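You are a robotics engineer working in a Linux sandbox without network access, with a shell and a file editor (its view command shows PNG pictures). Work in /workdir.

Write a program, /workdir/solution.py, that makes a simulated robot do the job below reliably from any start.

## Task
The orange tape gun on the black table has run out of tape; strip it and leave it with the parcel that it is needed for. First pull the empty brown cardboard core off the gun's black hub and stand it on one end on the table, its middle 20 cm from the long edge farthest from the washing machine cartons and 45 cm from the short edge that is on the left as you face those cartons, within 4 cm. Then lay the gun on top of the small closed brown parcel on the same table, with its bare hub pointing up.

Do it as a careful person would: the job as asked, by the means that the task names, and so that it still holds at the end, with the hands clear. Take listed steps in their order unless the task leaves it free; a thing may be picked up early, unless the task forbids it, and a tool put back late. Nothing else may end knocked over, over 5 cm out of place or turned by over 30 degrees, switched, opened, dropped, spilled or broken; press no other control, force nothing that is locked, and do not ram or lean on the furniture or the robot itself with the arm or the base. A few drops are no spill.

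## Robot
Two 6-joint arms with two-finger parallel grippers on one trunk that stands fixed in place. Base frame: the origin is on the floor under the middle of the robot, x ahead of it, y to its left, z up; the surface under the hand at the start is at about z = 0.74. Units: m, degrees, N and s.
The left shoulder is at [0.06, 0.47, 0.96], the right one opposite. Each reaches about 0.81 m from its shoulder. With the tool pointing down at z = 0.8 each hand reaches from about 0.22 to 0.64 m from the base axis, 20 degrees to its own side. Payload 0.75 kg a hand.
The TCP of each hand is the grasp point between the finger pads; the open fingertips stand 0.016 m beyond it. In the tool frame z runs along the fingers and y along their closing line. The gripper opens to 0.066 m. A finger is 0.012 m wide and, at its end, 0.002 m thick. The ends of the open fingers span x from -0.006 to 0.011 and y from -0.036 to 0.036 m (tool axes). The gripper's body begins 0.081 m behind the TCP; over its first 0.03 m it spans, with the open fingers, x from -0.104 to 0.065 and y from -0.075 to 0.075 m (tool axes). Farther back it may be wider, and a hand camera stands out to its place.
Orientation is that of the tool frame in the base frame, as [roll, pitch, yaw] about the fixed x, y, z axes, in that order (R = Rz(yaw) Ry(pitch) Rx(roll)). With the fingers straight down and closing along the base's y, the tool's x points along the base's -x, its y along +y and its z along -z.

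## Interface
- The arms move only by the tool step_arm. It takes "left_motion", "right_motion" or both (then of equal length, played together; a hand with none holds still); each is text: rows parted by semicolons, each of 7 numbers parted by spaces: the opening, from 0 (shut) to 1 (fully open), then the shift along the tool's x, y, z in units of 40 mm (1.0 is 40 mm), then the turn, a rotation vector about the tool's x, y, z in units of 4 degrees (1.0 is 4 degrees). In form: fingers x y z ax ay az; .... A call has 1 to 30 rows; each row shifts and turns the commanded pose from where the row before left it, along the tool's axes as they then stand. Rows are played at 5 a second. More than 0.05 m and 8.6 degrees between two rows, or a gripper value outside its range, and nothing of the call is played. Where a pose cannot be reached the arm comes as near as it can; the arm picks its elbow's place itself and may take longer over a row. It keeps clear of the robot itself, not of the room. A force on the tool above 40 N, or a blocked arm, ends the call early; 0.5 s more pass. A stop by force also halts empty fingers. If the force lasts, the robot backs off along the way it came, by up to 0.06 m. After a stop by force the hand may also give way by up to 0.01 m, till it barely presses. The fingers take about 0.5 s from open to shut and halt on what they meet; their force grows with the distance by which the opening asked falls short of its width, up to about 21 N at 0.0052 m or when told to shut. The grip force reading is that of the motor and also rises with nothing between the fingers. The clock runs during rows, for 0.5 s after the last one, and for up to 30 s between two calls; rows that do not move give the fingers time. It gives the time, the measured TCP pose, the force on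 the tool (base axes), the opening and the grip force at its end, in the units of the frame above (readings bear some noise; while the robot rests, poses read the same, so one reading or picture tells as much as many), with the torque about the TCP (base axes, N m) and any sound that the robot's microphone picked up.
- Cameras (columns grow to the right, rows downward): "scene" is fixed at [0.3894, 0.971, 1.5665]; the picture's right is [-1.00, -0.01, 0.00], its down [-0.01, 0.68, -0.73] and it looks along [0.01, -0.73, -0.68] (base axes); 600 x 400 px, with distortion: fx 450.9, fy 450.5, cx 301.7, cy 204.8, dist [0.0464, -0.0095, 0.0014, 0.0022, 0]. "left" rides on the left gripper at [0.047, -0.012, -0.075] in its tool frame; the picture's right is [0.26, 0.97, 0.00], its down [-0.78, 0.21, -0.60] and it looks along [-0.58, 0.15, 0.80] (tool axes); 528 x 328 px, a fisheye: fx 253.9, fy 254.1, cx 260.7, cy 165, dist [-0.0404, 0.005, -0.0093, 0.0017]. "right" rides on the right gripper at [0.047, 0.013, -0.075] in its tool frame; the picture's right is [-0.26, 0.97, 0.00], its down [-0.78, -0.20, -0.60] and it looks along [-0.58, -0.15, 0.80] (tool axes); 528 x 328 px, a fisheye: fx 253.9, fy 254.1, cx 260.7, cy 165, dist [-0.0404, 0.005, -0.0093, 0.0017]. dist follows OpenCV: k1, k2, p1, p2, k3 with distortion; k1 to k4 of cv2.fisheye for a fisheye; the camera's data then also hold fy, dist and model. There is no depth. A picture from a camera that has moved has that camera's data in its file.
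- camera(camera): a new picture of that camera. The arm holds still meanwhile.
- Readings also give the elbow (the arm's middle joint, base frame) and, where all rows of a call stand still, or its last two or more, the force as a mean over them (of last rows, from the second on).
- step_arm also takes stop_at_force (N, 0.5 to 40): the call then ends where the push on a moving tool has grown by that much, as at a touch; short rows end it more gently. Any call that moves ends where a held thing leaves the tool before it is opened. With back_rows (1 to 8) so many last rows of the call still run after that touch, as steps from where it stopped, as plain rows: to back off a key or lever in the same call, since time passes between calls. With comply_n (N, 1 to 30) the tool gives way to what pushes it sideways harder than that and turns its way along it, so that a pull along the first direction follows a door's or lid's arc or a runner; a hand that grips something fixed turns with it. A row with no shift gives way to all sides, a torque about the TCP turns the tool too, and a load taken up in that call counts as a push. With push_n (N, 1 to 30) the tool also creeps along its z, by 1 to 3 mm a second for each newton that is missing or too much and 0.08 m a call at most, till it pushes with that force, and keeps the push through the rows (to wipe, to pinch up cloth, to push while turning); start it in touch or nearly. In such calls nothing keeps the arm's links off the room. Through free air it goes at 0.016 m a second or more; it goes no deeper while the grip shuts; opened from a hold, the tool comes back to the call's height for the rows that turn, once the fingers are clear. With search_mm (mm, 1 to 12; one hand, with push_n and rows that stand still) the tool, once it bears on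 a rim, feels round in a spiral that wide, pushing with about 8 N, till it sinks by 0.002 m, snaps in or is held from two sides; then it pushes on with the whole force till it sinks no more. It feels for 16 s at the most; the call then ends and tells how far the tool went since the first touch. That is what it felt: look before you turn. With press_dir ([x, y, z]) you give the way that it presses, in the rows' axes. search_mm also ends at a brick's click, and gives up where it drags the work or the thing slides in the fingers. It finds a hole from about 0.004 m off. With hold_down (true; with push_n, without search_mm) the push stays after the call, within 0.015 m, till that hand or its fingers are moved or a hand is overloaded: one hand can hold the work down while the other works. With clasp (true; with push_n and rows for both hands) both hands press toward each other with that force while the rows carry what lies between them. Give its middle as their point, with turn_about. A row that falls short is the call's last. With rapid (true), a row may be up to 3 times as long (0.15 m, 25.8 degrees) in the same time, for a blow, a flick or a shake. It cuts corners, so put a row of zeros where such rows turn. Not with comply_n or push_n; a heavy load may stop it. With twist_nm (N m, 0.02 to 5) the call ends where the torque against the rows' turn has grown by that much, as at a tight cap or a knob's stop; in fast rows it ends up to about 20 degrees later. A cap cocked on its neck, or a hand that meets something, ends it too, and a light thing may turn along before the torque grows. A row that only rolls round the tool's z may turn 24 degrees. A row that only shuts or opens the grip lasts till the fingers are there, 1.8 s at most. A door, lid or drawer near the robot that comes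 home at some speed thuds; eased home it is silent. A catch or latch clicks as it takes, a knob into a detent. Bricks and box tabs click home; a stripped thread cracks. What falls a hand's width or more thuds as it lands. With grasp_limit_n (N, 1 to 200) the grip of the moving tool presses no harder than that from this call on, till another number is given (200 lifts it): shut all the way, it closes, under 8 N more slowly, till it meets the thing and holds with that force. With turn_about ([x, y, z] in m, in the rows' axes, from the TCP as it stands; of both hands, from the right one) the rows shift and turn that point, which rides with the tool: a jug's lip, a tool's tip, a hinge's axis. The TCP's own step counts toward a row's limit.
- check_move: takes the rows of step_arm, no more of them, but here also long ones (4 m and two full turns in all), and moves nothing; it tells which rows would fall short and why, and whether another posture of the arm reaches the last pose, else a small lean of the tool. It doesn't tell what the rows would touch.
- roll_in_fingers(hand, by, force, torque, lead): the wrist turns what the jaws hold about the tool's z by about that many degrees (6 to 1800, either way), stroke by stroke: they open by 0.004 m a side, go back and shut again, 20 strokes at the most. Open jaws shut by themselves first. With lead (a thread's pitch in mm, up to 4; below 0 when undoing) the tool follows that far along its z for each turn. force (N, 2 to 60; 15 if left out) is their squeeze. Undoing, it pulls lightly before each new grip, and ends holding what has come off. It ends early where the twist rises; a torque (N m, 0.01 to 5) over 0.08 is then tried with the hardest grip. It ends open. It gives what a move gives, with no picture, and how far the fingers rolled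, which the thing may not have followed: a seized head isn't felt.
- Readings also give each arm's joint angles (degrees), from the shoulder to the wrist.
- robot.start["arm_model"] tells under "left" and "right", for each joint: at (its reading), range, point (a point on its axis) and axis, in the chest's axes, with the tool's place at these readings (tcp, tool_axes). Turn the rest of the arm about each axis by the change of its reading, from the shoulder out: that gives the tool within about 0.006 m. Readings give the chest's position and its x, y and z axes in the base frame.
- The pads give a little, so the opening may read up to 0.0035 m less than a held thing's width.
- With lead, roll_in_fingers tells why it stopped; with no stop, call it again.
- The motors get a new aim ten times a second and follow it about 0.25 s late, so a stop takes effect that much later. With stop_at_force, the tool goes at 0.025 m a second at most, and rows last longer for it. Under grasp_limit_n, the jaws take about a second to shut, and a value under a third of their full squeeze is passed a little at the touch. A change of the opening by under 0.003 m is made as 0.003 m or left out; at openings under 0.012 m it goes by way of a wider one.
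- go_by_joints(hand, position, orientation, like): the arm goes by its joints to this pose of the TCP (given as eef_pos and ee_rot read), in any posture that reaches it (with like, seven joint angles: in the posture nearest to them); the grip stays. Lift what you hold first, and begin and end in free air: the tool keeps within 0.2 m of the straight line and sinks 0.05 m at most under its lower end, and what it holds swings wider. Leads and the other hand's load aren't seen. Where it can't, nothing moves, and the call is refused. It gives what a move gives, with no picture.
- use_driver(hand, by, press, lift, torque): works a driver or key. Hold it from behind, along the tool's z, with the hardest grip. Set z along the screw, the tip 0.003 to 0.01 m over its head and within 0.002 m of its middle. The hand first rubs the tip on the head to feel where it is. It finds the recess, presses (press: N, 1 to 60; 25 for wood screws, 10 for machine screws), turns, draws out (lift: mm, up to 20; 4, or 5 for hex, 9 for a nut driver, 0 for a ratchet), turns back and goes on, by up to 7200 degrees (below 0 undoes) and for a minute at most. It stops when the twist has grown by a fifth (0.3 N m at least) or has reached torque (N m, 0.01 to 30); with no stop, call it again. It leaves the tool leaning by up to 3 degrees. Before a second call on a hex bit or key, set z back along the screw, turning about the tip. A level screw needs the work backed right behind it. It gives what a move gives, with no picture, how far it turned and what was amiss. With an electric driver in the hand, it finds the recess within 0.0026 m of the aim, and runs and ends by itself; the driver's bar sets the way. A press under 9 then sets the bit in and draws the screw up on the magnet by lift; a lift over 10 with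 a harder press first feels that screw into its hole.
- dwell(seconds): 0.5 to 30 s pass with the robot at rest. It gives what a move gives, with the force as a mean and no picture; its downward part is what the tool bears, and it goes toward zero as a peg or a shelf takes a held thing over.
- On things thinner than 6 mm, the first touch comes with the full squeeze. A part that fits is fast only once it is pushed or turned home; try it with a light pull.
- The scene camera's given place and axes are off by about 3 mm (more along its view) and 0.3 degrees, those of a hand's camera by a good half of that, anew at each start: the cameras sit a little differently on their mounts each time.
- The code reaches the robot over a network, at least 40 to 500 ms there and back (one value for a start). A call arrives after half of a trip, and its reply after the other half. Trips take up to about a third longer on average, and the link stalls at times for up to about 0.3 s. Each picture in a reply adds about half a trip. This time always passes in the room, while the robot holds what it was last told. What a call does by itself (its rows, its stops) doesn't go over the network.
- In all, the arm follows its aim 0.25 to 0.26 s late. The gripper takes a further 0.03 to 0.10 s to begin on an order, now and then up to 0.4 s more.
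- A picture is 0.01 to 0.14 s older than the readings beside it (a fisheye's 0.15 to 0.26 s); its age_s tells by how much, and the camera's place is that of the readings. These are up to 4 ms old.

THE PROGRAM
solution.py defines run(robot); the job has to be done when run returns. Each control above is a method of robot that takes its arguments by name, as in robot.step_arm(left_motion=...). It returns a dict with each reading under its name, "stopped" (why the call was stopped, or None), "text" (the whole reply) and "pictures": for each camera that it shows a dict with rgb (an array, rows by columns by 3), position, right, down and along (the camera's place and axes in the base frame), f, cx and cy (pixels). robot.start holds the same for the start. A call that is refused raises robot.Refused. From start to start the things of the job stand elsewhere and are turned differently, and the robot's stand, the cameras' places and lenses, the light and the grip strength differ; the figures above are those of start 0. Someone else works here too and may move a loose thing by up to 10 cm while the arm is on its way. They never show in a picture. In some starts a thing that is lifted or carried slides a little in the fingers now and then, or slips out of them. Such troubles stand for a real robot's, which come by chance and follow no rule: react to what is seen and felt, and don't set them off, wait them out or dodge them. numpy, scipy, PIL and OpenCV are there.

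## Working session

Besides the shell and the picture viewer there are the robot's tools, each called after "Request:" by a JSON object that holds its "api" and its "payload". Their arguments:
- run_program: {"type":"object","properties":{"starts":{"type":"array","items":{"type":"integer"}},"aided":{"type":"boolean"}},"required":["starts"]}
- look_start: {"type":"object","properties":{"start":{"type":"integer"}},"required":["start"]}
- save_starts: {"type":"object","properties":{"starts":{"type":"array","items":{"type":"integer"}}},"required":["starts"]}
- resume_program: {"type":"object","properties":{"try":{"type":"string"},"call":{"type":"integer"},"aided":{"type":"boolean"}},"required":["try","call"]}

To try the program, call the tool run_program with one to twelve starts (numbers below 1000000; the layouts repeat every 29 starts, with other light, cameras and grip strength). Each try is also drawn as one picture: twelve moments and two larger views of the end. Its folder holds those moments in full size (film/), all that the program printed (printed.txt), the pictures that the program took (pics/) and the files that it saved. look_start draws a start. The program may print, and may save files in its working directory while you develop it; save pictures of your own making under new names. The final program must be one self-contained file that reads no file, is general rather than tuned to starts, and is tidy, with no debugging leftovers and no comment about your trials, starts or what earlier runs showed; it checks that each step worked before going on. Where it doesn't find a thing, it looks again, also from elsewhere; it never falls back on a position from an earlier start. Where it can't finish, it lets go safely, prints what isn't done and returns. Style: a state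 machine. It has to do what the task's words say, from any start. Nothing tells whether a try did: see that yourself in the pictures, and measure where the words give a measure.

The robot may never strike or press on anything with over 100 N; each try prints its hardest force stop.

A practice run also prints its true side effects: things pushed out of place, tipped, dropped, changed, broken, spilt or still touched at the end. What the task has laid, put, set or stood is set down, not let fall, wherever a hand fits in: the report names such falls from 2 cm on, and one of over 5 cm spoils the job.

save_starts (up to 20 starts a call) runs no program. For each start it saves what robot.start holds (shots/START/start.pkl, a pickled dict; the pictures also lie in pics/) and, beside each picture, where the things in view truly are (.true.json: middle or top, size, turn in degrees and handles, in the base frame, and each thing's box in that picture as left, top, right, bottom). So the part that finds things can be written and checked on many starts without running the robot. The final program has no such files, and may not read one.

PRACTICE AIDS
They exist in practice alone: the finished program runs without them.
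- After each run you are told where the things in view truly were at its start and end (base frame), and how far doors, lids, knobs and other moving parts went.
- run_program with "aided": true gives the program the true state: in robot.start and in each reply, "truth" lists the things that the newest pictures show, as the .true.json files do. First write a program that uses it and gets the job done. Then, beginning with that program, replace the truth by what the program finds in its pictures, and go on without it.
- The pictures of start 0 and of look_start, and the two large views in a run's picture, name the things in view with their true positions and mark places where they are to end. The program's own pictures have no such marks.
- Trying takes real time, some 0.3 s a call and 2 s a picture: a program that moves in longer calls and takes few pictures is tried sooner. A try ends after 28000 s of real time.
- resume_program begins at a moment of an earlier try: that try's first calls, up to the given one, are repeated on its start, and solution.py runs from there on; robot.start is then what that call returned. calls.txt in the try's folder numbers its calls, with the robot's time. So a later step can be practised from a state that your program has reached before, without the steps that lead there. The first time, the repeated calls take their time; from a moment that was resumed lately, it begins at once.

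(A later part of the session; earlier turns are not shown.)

View /workdir/dev/m0.png

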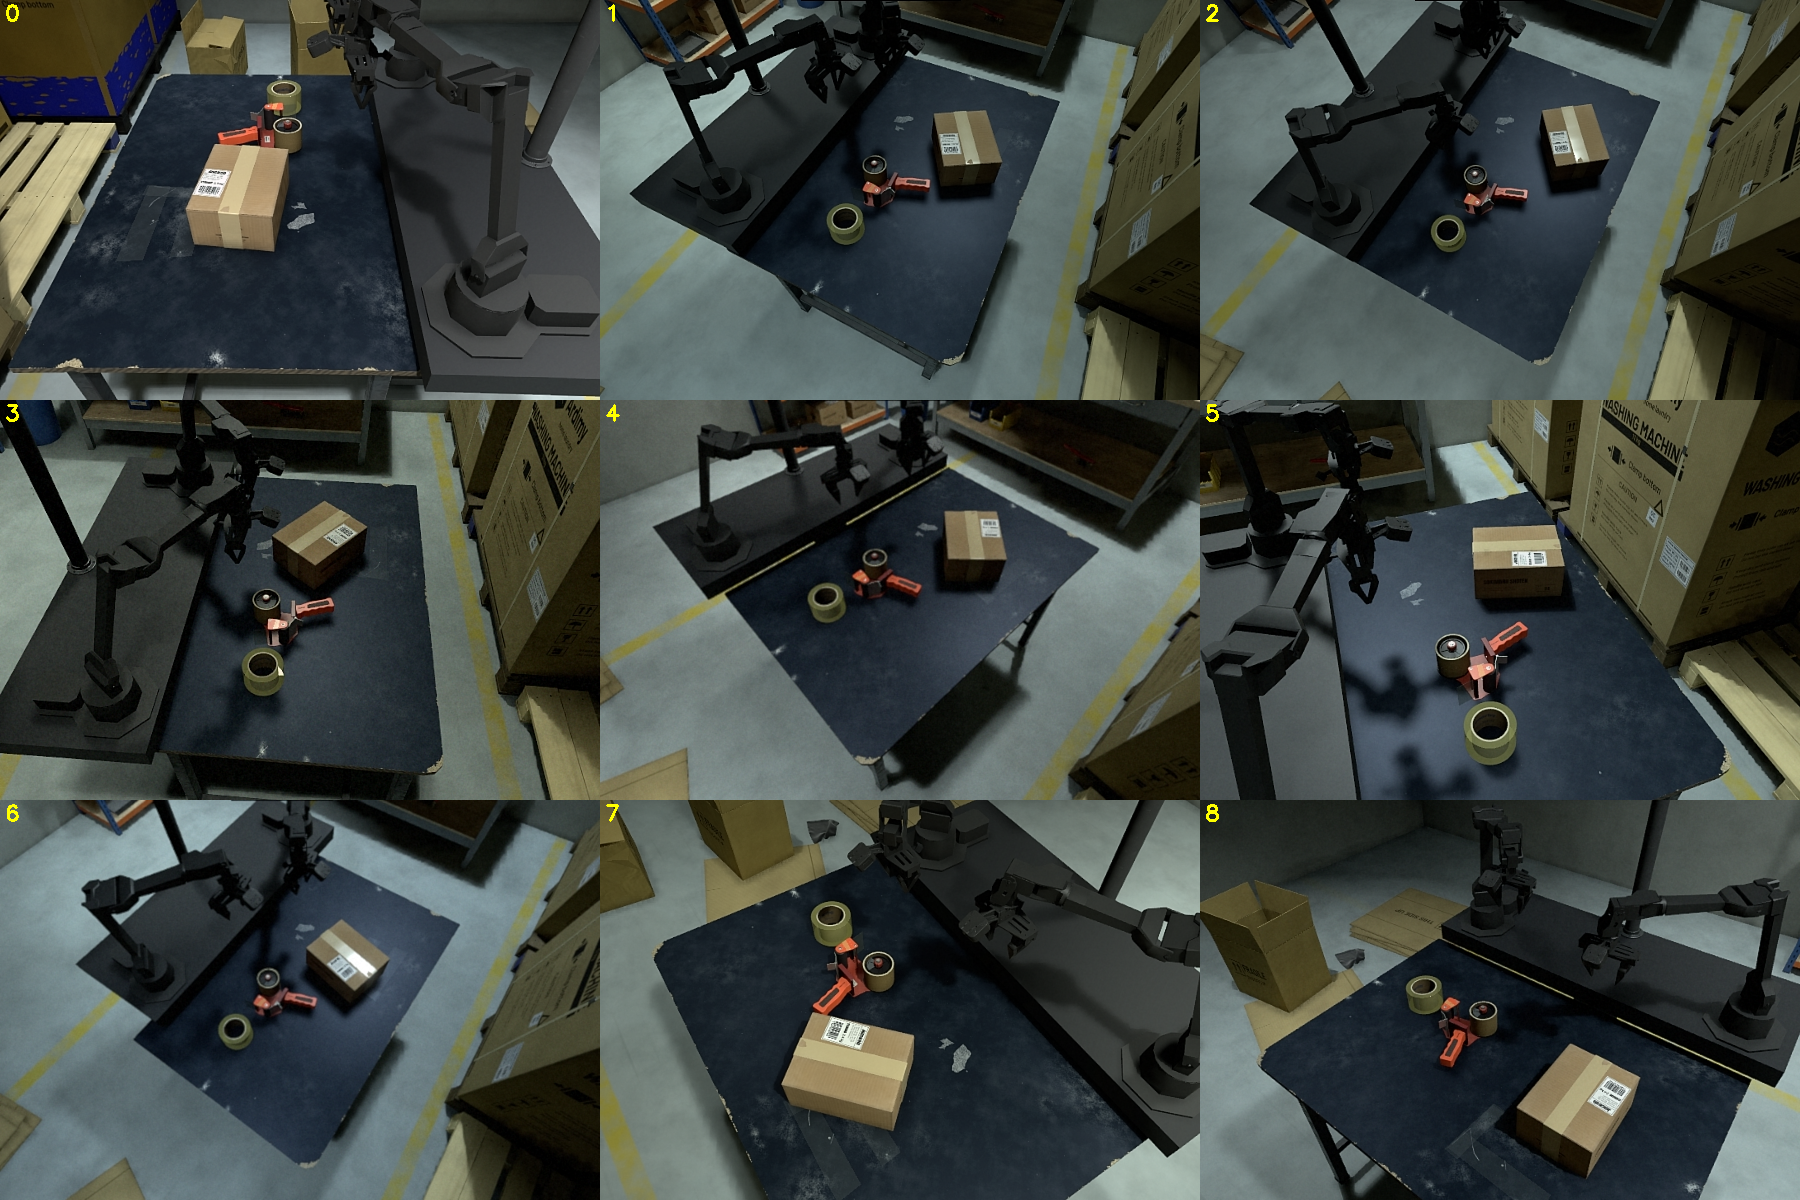

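View /workdir/dev/m2.png

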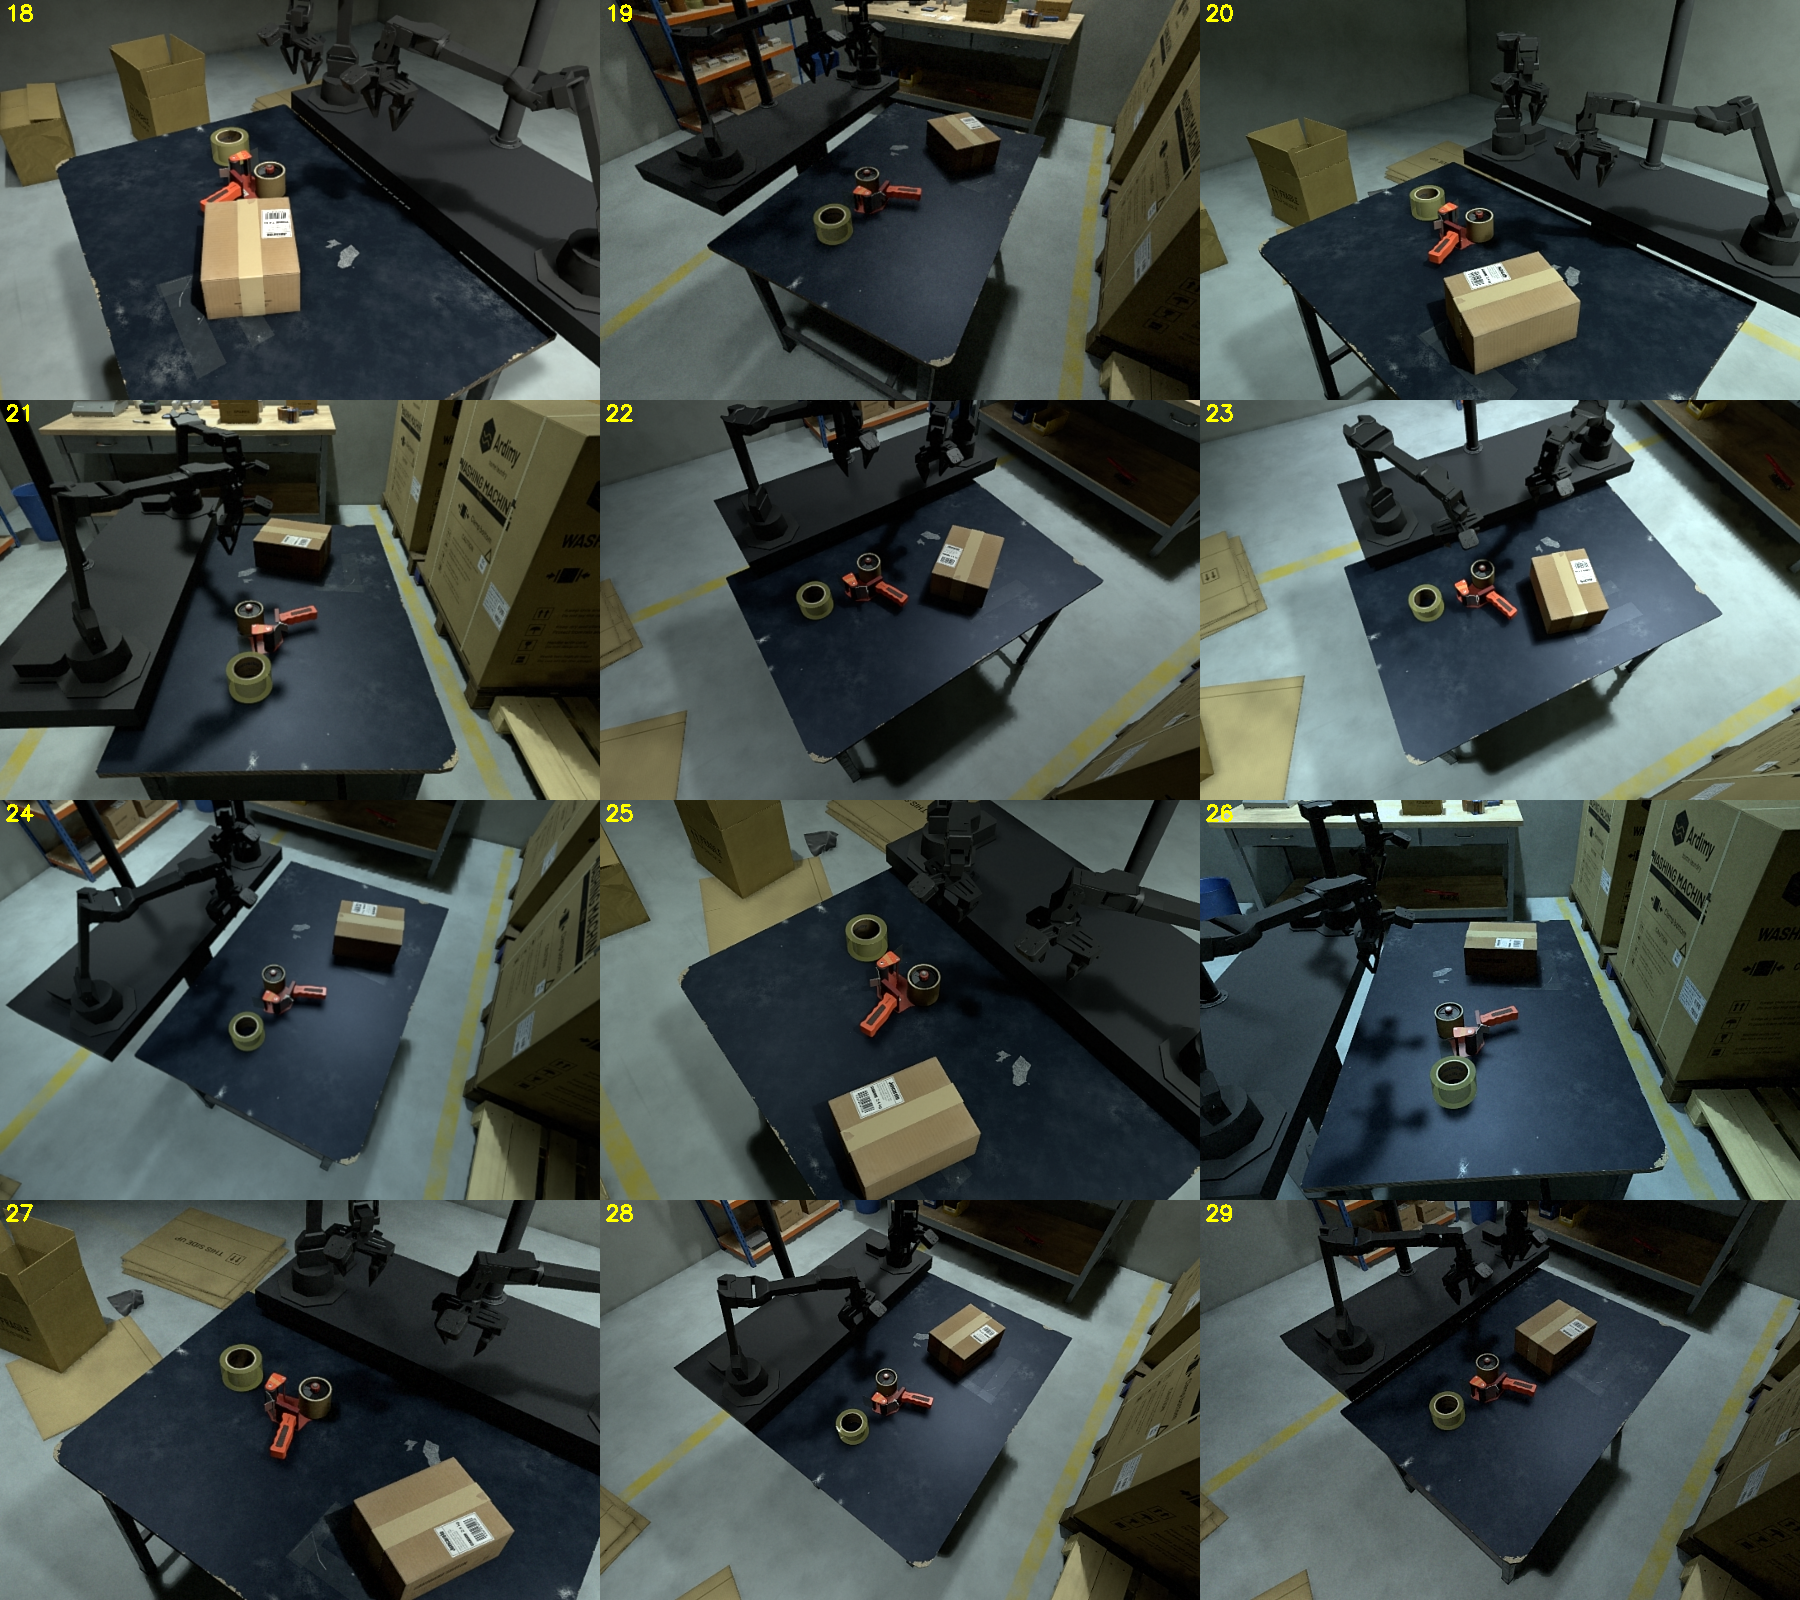

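```bash
cd /workdir; cat > dev/common.py <<'E'
import pickle,json,numpy as np,cv2
def load(s):
    d=pickle.load(open(f'/workdir/shots/{s}/start.pkl','rb'))
    T={}
    for c in ('scene','left','right'):
        for t in json.load(open(f'/workdir/shots/{s}/pics/000_{c}.true.json'))['things']: T[t['name']]=t
    return d,T
def project(p,P):
    P=np.asarray(P,float)
    d=P-np.asarray(p['position'])
    x=d@np.asarray(p['right']);y=d@np.asarray(p['down']);z=d@np.asarray(p['along'])
    k=p['dist']
    if p['model']=='fisheye':
        r=np.hypot(x,y)+1e-12;th=np.arctan2(r,z);t2=th*th
        td=th*(1+t2*(k[0]+t2*(k[1]+t2*(k[2]+t2*k[3]))))
        u=x/r*td;v=y/r*td
    else:
        a=x/z;b=y/z;r2=a*a+b*b;rad=1+r2*(k[0]+r2*(k[1]+r2*k[4]))
        u=a*rad+2*k[2]*a*b+k[3]*(r2+2*a*a);v=b*rad+k[2]*(r2+2*b*b)+2*k[3]*a*b
    return np.stack([p['f']*u+p['cx'],p['fy']*v+p['cy']],-1)
def ortho(p,z,x0,x1,y0,y1,res):
    xs=np.arange(x1,x0,-res);ys=np.arange(y1,y0,-res)
    X,Y=np.meshgrid(xs,ys,indexing='ij')
    uv=project(p,np.stack([X,Y,X*0+z],-1)).astype(np.float32)
    return cv2.remap(p['rgb'],uv[...,0],uv[...,1],cv2.INTER_CUBIC)
E
cat > dev/zoom.py <<'E'
import sys; sys.path.insert(0,'dev')
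from common import *
ims=[]
for s,c in [(5,'scene'),(7,'scene'),(10,'scene'),(15,'scene'),(25,'scene'),(0,'right'),(6,'right'),(1,'right'),(27,'scene')]:
    d,T=load(s);p=d['pictures'][c]
    u,v=project(p,np.array(T['orange tape gun']['centre'])+[-0.02,0,0]).astype(int)
    im=cv2.getRectSubPix(p['rgb'],(140,120),(float(u),float(v)))
    im=(255*(im/255.)**0.7).astype(np.uint8)
    ims.append(cv2.resize(im,None,fx=4,fy=4,interpolation=cv2.INTER_CUBIC)[:,:,::-1])
cv2.imwrite('dev/z.png',np.vstack([np.hstack(ims[i:i+3]) for i in range(0,9,3)]))
E
python3 dev/zoom.py
```

```text
(no output)
```

View /workdir/dev/z.png

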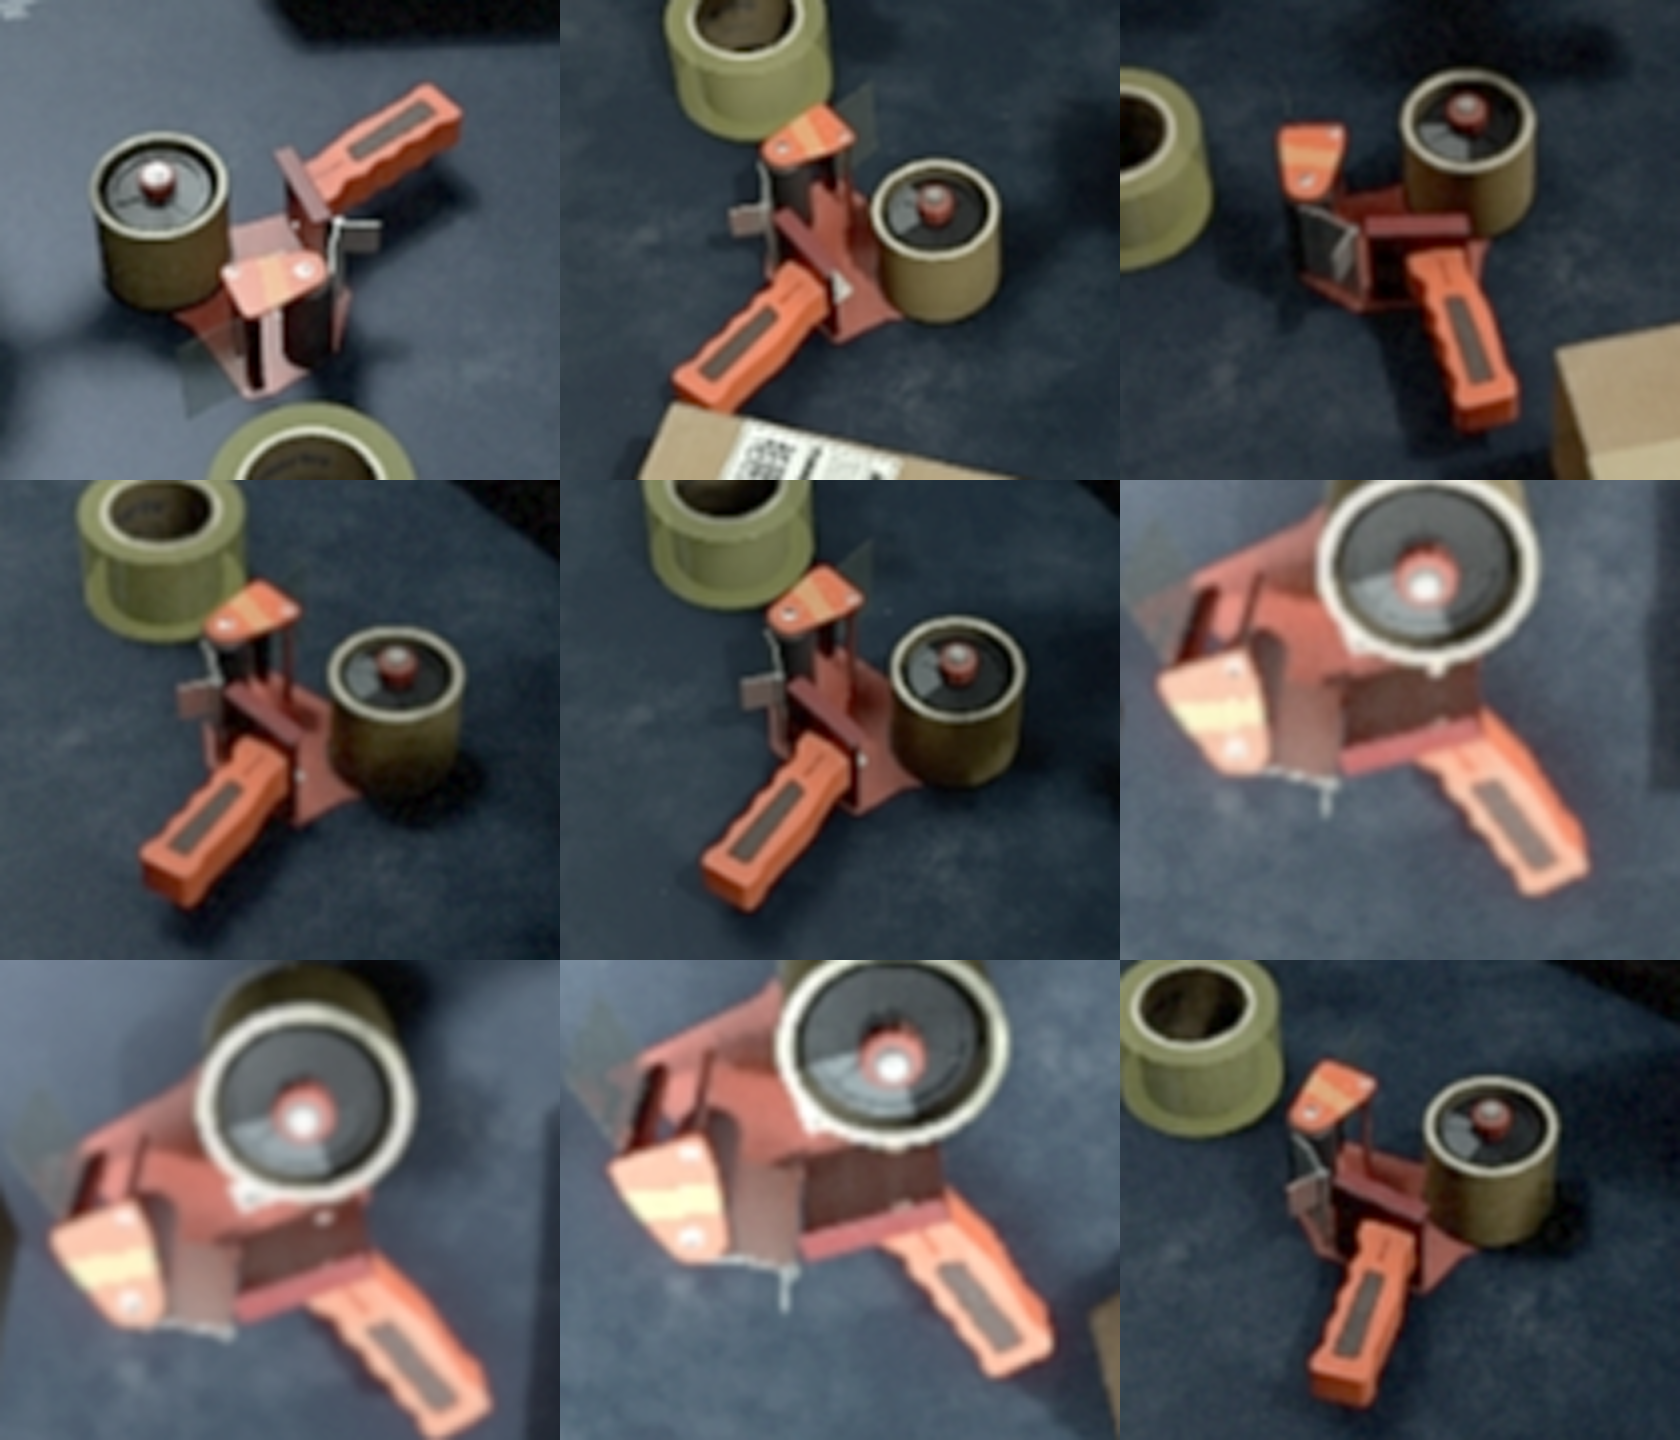

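```bash
cd /workdir; cat > dev/orth.py <<'E'
import sys; sys.path.insert(0,'dev')
from common import *
ims=[]
for s in [24,13,19,0,26,10]:
    d,T=load(s);p=d['pictures']['scene']
    cx,cy,_=T['packing table']['top']
    res=0.0025
    im=ortho(p,0.74,cx-0.55,cx+0.5,cy-0.7,cy+0.7,res)
    im=(255*(im/255.)**0.6).astype(np.uint8)[:,:,::-1].copy()
    def px(x,y): return (int(round((cy+0.7-y)/res)),int(round((cx+0.5-x)/res)))
    cv2.rectangle(im,px(cx-0.385,cy-0.58),px(cx+0.385,cy+0.58),(0,0,255),1)
    cv2.rectangle(im,px(cx-0.405,cy-0.6),px(cx+0.395,cy+0.6),(0,255,0),1)
    ims.append(im[:420,:560])
cv2.imwrite('dev/z.png',np.vstack([np.hstack(ims[i:i+3]) for i in range(0,6,3)]))
E
python3 dev/orth.py
```

```text
(no output)
```

View /workdir/dev/z.png

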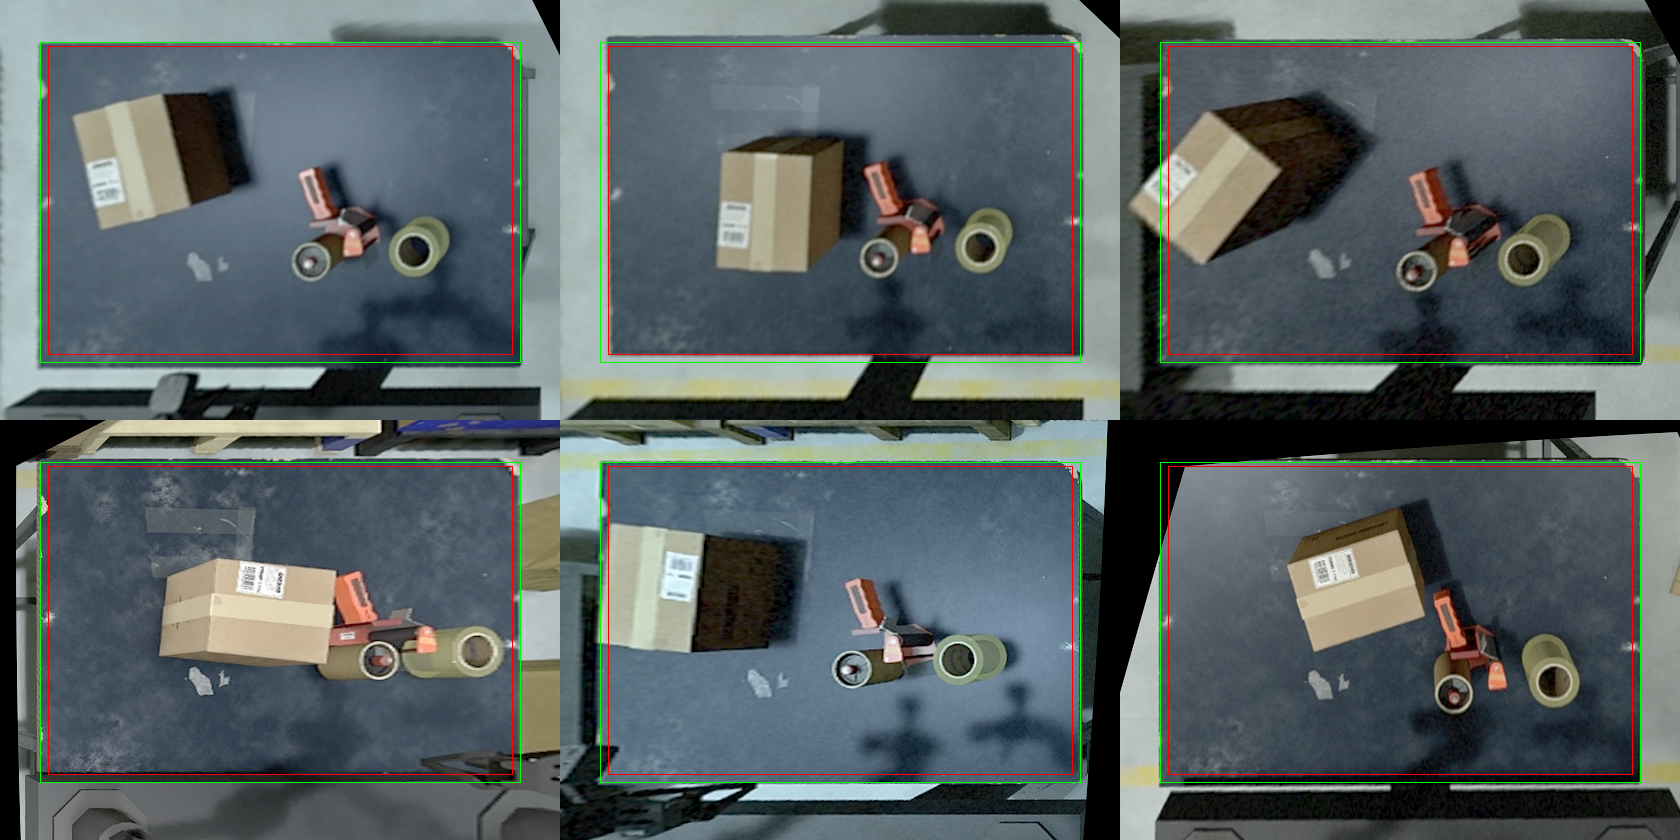

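```bash
cd /workdir; cat > dev/xlib.py <<'E'
import numpy as np, pickle, cv2
from scipy.spatial.transform import Rotation as Rot
np.set_printoptions(precision=4,suppress=True,linewidth=160)
def rpy(R): return Rot.from_matrix(R).as_euler('xyz',degrees=True)
def mat(e): return Rot.from_euler('xyz',e,degrees=True).as_matrix()
def rv(v): return Rot.from_rotvec(np.radians(v)).as_matrix()
DOWN=np.diag([-1.,1,-1])
def pose(r,h): return np.array(r[h+'_eef_pos']),mat(r[h+'_ee_rot'])
def rows(p0,R0,p1,R1,g,step=0.03,turn=6,n=None):
    w=Rot.from_matrix(R0.T@R1).as_rotvec()
    n=n or max(1,int(np.ceil(max(np.linalg.norm(p1-p0)/step,np.degrees(np.linalg.norm(w))/turn))))
    out=[];R=R0
    for i in range(n):
        d=R.T@(p1-p0)/n/0.04;a=np.degrees(w)/n/4
        out.append(' '.join('%.4f'%v for v in [g,*d,*a]));R=R@Rot.from_rotvec(w/n).as_matrix()
    return out
def show(tag,r,h):
    print(tag,'t',r['time'],'p',r[h+'_eef_pos'],'r',r[h+'_ee_rot'],'F',r[h+'_contact_force'],'w',r[h+'_width'],'gf',r[h+'_grip_force'],'stop',r['stopped'],list(r.get('pictures',{})))
E
cat > dev/e1.py <<'E'
def run(robot):
    log=[robot.start]
    r=robot.start
    print([ (t['name'],t.get('centre')) for t in r['truth']])
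    h='right'
    for i in range(2):
        r=robot.step_arm(right_motion='1 0 0 0 0 0 0');show('zero',r,h)
    print(r['text']); print(r.keys())
    core=np.array([t for t in robot.start['truth'] if t['name']=='empty tape core'][0]['centre'])
    tgt=core+[0.06,-0.03,0.01]
    views=[(0,0,0.17),(60,0,0.17),(120,0,0.17),(-60,0,0.17),(-110,0,0.17),(40,30,0.17),(40,-25,0.15)]
    for yaw,tilt,d in views:
        R=rv([0,0,yaw])@rv([0,-tilt,0])@DOWN
        p=tgt-R[:,2]*d*0.6+R[:,0]*0.02
        p[2]=max(p[2],0.88)
        try:
            r=robot.go_by_joints(hand=h,position=list(p),orientation=list(rpy(R)))
        except robot.Refused as e:
            print('refused',e);continue
        print('cmd',p,rpy(R));show('go',r,h);print(r['right_joint angles'])
        r=robot.step_arm(right_motion='1 0 0 0 0 0 0');show('zero',r,h)
        c=robot.camera(camera='right');log.append(c)
    print(c['text']);print(c.keys())
    print(robot.check_move(right_motion='1 -10 0 0 0 0 0')['text'])
    pickle.dump(log,open('log.pkl','wb'))
E
cat dev/xlib.py dev/e1.py > solution.py
```

```text
(no output)
```

Request:
{"api": "run_program", "payload": {"starts": [1], "aided": true}}

```text
start 1: the program ran to its end; ended at 19 s after 22 calls; force stops 0; side effects: none; picture: runs/003_start1/film.png
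truly, at the start (base frame, m): empty tape core middle [0.397, -0.127, 0.783], turned 60.0 degrees; packing table top [0.505, 0.0, 0.74], turned -90.0 degrees; orange tape gun middle [0.487, -0.166, 0.782], turned -90.0 degrees; parcel middle [0.647, 0.106, 0.8], turned -58.0 degrees; orange gun brake knob middle [0.397, -0.128, 0.823], turned to 0.0 degrees (shut 0.0, open 180.0); orange gun hub middle [0.397, -0.129, 0.777], turned to -0.0 degrees (shut 0.0, open 360.0); orange gun wiper middle [0.396, -0.246, 0.782], turned to 0.0 degrees (shut -20.0, open 50.0); orange gun roller middle [0.461, -0.226, 0.782], turned to -0.0 degrees (shut 0.0, open 360.0); orange gun tape guide middle [0.488, -0.208, 0.786], turned to -0.2 degrees (shut 0.0, open 38.0); clear tape roll middle [0.418, -0.362, 0.776], turned -165.0 degrees
truly, at the end (base frame, m): empty tape core middle [0.397, -0.127, 0.783], turned 60.0 degrees; packing table top [0.505, 0.0, 0.74], turned -90.0 degrees; orange tape gun middle [0.487, -0.166, 0.782], turned -90.0 degrees; parcel middle [0.647, 0.106, 0.8], turned -58.0 degrees; orange gun brake knob middle [0.397, -0.128, 0.823], turned to 0.0 degrees (shut 0.0, open 180.0); orange gun wiper middle [0.396, -0.246, 0.782], turned to 0.0 degrees (shut -20.0, open 50.0); orange gun roller middle [0.461, -0.226, 0.782], turned to -0.0 degrees (shut 0.0, open 360.0); orange gun hub middle [0.397, -0.129, 0.777], turned to -0.0 degrees (shut 0.0, open 360.0); orange gun tape guide middle [0.488, -0.208, 0.786], turned to -0.2 degrees (shut 0.0, open 38.0); clear tape roll middle [0.418, -0.362, 0.776], turned -165.0 degrees
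truly, parts that move: orange gun brake knob turns from 0 (shut) to 180 (open) degrees: 0 at the start, 0 to 0 on the way, 0 at the end; orange gun hub turns from 0 (shut) to 360 (open) degrees: -0 at the start, -0 to -0 on the way, -0 at the end; orange gun wiper turns from -20 (shut) to 50 (open) degrees: 0 at the start, 0 to 0 on the way, 0 at the end; orange gun roller turns from 0 (shut) to 360 (open) degrees: -0 at the start, -0 to -0 on the way, -0 at the end; orange gun tape guide turns from 0 (shut) to 38 (open) degrees: -0.2 at the start, -0.2 to -0.2 on the way, -0.2 at the end; orange gun hub spring slides from 0 (shut) to 4 (open) mm: 1.5 at the start, 1.5 to 1.5 on the way, 1.5 at the end; clear tape end turns from 0 (shut) to 140 (open) degrees: 0 at the start, 0 to 0 on the way, 0 at the end
ontact_force', 'left_mean force', 'left_torque', 'left_width', 'left_grip_force', 'left_joint angles', 'left_elbow', 'right_eef_pos', 'right_ee_rot', 'right_contact_force', 'right_mean force', 'right_torque', 'right_width', 'right_grip_force', 'right_joint angles', 'right_elbow', "right joints allow a turn about the tool's z of", 'chest position', 'chest axes', 'truth', 'pictures'])
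cmd [ 0.437 -0.157  0.895] [180.   0. 180.]
go t 2.8 p [0.4347, -0.1567, 0.8942] r [-179.7, -0.3, -179.9] F [2.0, 2.5, 4.4] w 0.066 gf 0.0 stop None []
[39.9, 30.8, 0.0, 77.4, 0.0, 72.3, 39.7]
zero t 3.6 p [0.4351, -0.1568, 0.893] r [-179.7, -0.3, -179.9] F [1.2, 2.1, 6.2] w 0.066 gf 0.1 stop None []
cmd [ 0.447  -0.1743  0.895 ] [-180.    0. -120.]
go t 5.3 p [0.4446, -0.1745, 0.8874] r [179.7, -1.0, -120.1] F [5.9, 5.0, 4.0] w 0.066 gf 0.1 stop None []
[37.6, 31.1, 0.0, 78.3, -0.1, 71.8, -22.3]
zero t 6.1 p [0.4446, -0.1747, 0.8872] r [179.7, -1.0, -120.1] F [5.1, 5.0, 2.7] w 0.066 gf 0.1 stop None []
cmd [ 0.467  -0.1743  0.895 ] [180.   0. -60.]
go t 7.7 p [0.4629, -0.175, 0.8887] r [179.1, -0.2, -60.1] F [-14.9, -10.7, 0.2] w 0.066 gf 0.0 stop None []
[36.3, 33.7, 0.0, 73.4, -0.1, 73.9, -83.6]
zero t 8.5 p [0.4631, -0.175, 0.8888] r [179.1, -0.2, -60.1] F [-14.6, -8.9, -0.5] w 0.066 gf 0.1 stop None []
cmd [ 0.447  -0.1397  0.895 ] [180.   0. 120.]
go t 11.7 p [0.4458, -0.1431, 0.8886] r [-179.0, 0.1, 120.2] F [-8.4, -8.1, 1.9] w 0.066 gf 0.1 stop None []
[40.2, 35.0, 0.0, 71.2, 0.1, 74.8, 100.0]
zero t 12.5 p [0.4452, -0.1427, 0.8886] r [-179.1, 0.2, 119.9] F [-8.7, -9.0, 1.3] w 0.066 gf 0.0 stop None []
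cmd [ 0.4638 -0.1382  0.895 ] [180.   0.  70.]
go t 14.0 p [0.46, -0.1391, 0.8882] r [-179.5, 0.9, 70.7] F [-17.0, -13.6, -1.9] w 0.066 gf 0.0 stop None []
[39.6, 38.0, 0.0, 65.9, 0.0, 77.2, 148.9]
zero t 14.8 p [0.4603, -0.139, 0.8882] r [-179.5, 1.0, 70.5] F [-16.6, -12.8, -2.2] w 0.066 gf 0.1 stop None []
cmd [ 0.4047 -0.2009  0.88  ] [ 180.   30. -140.]
go t 17.6 p [0.4012, -0.2018, 0.8647] r [179.7, 27.9, -139.8] F [10.4, 10.5, -3.5] w 0.066 gf 0.0 stop None []
[37.5, 11.5, 0.0, 120.6, 4.5, 20.2, -6.7]
zero t 18.5 p [0.4011, -0.2022, 0.865] r [179.7, 28.0, -139.8] F [11.0, 9.9, -3.9] w 0.066 gf 0.0 stop None []
refused it found no way there; nothing moved
taken
dict_keys(['stopped', 'text', 'taken', 'truth', 'pictures'])
right hand would fall short: row 1 (row 1: the arm is stretched; short by 0.14 m and 0.0 degrees; no clear posture reaches the last pose from here)
```

```bash
cd /workdir; ls runs/003_start1 runs/003_start1/pics; head -c 2600 runs/003_start1/printed.txt | tail -c 1800; cat runs/003_start1/calls.txt | head -8; cat > dev/v.py <<'E'
import sys,pickle,numpy as np,cv2
log=pickle.load(open(sys.argv[1],'rb'))
ims=[]
for c in log[1:]:
    for k,p in c['pictures'].items():
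        ims.append(cv2.resize(p['rgb'][:,:,::-1],None,fx=1.6,fy=1.6,interpolation=cv2.INTER_CUBIC))
while len(ims)%2: ims.append(ims[0]*0)
cv2.imwrite('dev/z.png',np.vstack([np.hstack(ims[i:i+2]) for i in range(0,len(ims),2)]))
E
python3 dev/v.py $(find runs/003_start1 -name log.pkl)
```

```text
runs/003_start1:
calls.txt
film
film.png
log.pkl
pics
printed.txt
solution.py

runs/003_start1/pics:
000_left.json
000_left.png
000_right.json
000_right.png
000_scene.json
000_scene.png
005_right.json
005_right.png
009_right.json
009_right.png
012_right.json
012_right.png
016_right.json
016_right.png
019_right.json
019_right.png
023_right.json
023_right.png
.13, 5.44, -4.5]
left_torque: [-0.28, -0.31, -0.01]
left_width: 0.066
left_grip_force: 0.2
left_joint angles: [51.8, 16.2, 0.0, 74.9, 0.2, 89.6, 51.7]
left_elbow: [0.147, 0.3588, 1.2311]
right_eef_pos: [0.2624, -0.1249, 1.0786]
right_ee_rot: [-179.4, -0.3, -180.0]
right_contact_force: [-1.4, -2.4, -1.3]
right_mean force: [-1.36, -2.85, -1.8]
right_torque: [0.07, 0.04, 0.02]
right_width: 0.066
right_grip_force: 0.1
right_joint angles: [59.6, 8.6, 0.0, 75.5, 0.0, 96.5, 59.6]
right_elbow: [0.1122, -0.381, 1.2481]
right joints allow a turn about the tool's z of: [110.0, -230.0]
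chest position: [-0.0001, 0.0001, 0.9599]
chest axes: [[1.0, 0.0, 0.0], [0.0, 1.0, 0.0], [0.0, 0.0, 1.0]]
dict_keys(['stopped', 'text', 'time', 'left_eef_pos', 'left_ee_rot', 'left_contact_force', 'left_mean force', 'left_torque', 'left_width', 'left_grip_force', 'left_joint angles', 'left_elbow', 'right_eef_pos', 'right_ee_rot', 'right_contact_force', 'right_mean force', 'right_torque', 'right_width', 'right_grip_force', 'right_joint angles', 'right_elbow', "right joints allow a turn about the tool's z of", 'chest position', 'chest axes', 'truth', 'pictures'])
cmd [ 0.437 -0.157  0.895] [180.   0. 180.]
go t 2.8 p [0.4347, -0.1567, 0.8942] r [-179.7, -0.3, -179.9] F [2.0, 2.5, 4.4] w 0.066 gf 0.0 stop None []
[39.9, 30.8, 0.0, 77.4, 0.0, 72.3, 39.7]
zero t 3.6 p [0.4351, -0.1568, 0.893] r [-179.7, -0.3, -179.9] F [1.2, 2.1, 6.2] w 0.066 gf 0.1 stop None []
cmd [ 0.447  -0.1743  0.895 ] [-180.    0. -120.]
go t 5.3 p [0.4446, -0.1745, 0.8874] r [179.7, -1.0, -120.1] F [5.9, 5.0, 4.0] w 0.066 gf 0.1 stop None []
[37.6, 31.1, 0.0, 78.3, -0.1, 71.8, -22.3]
zero t 6.1 p [0.4446, -0.1747, 0.8872] r [179.7, -1.0, -120.1] F [5.1, 5.0, 2.7] w 0.066 gf 0.1 stop None []
cmd [ 0.467  -0.1743  0.895 ] [180.   0.1 0.8 s step_arm
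2 1.6 s step_arm
3 2.8 s go_by_joints
4 3.6 s step_arm
5 3.6 s camera
6 5.3 s go_by_joints
7 6.1 s step_arm
8 6.2 s camera
```

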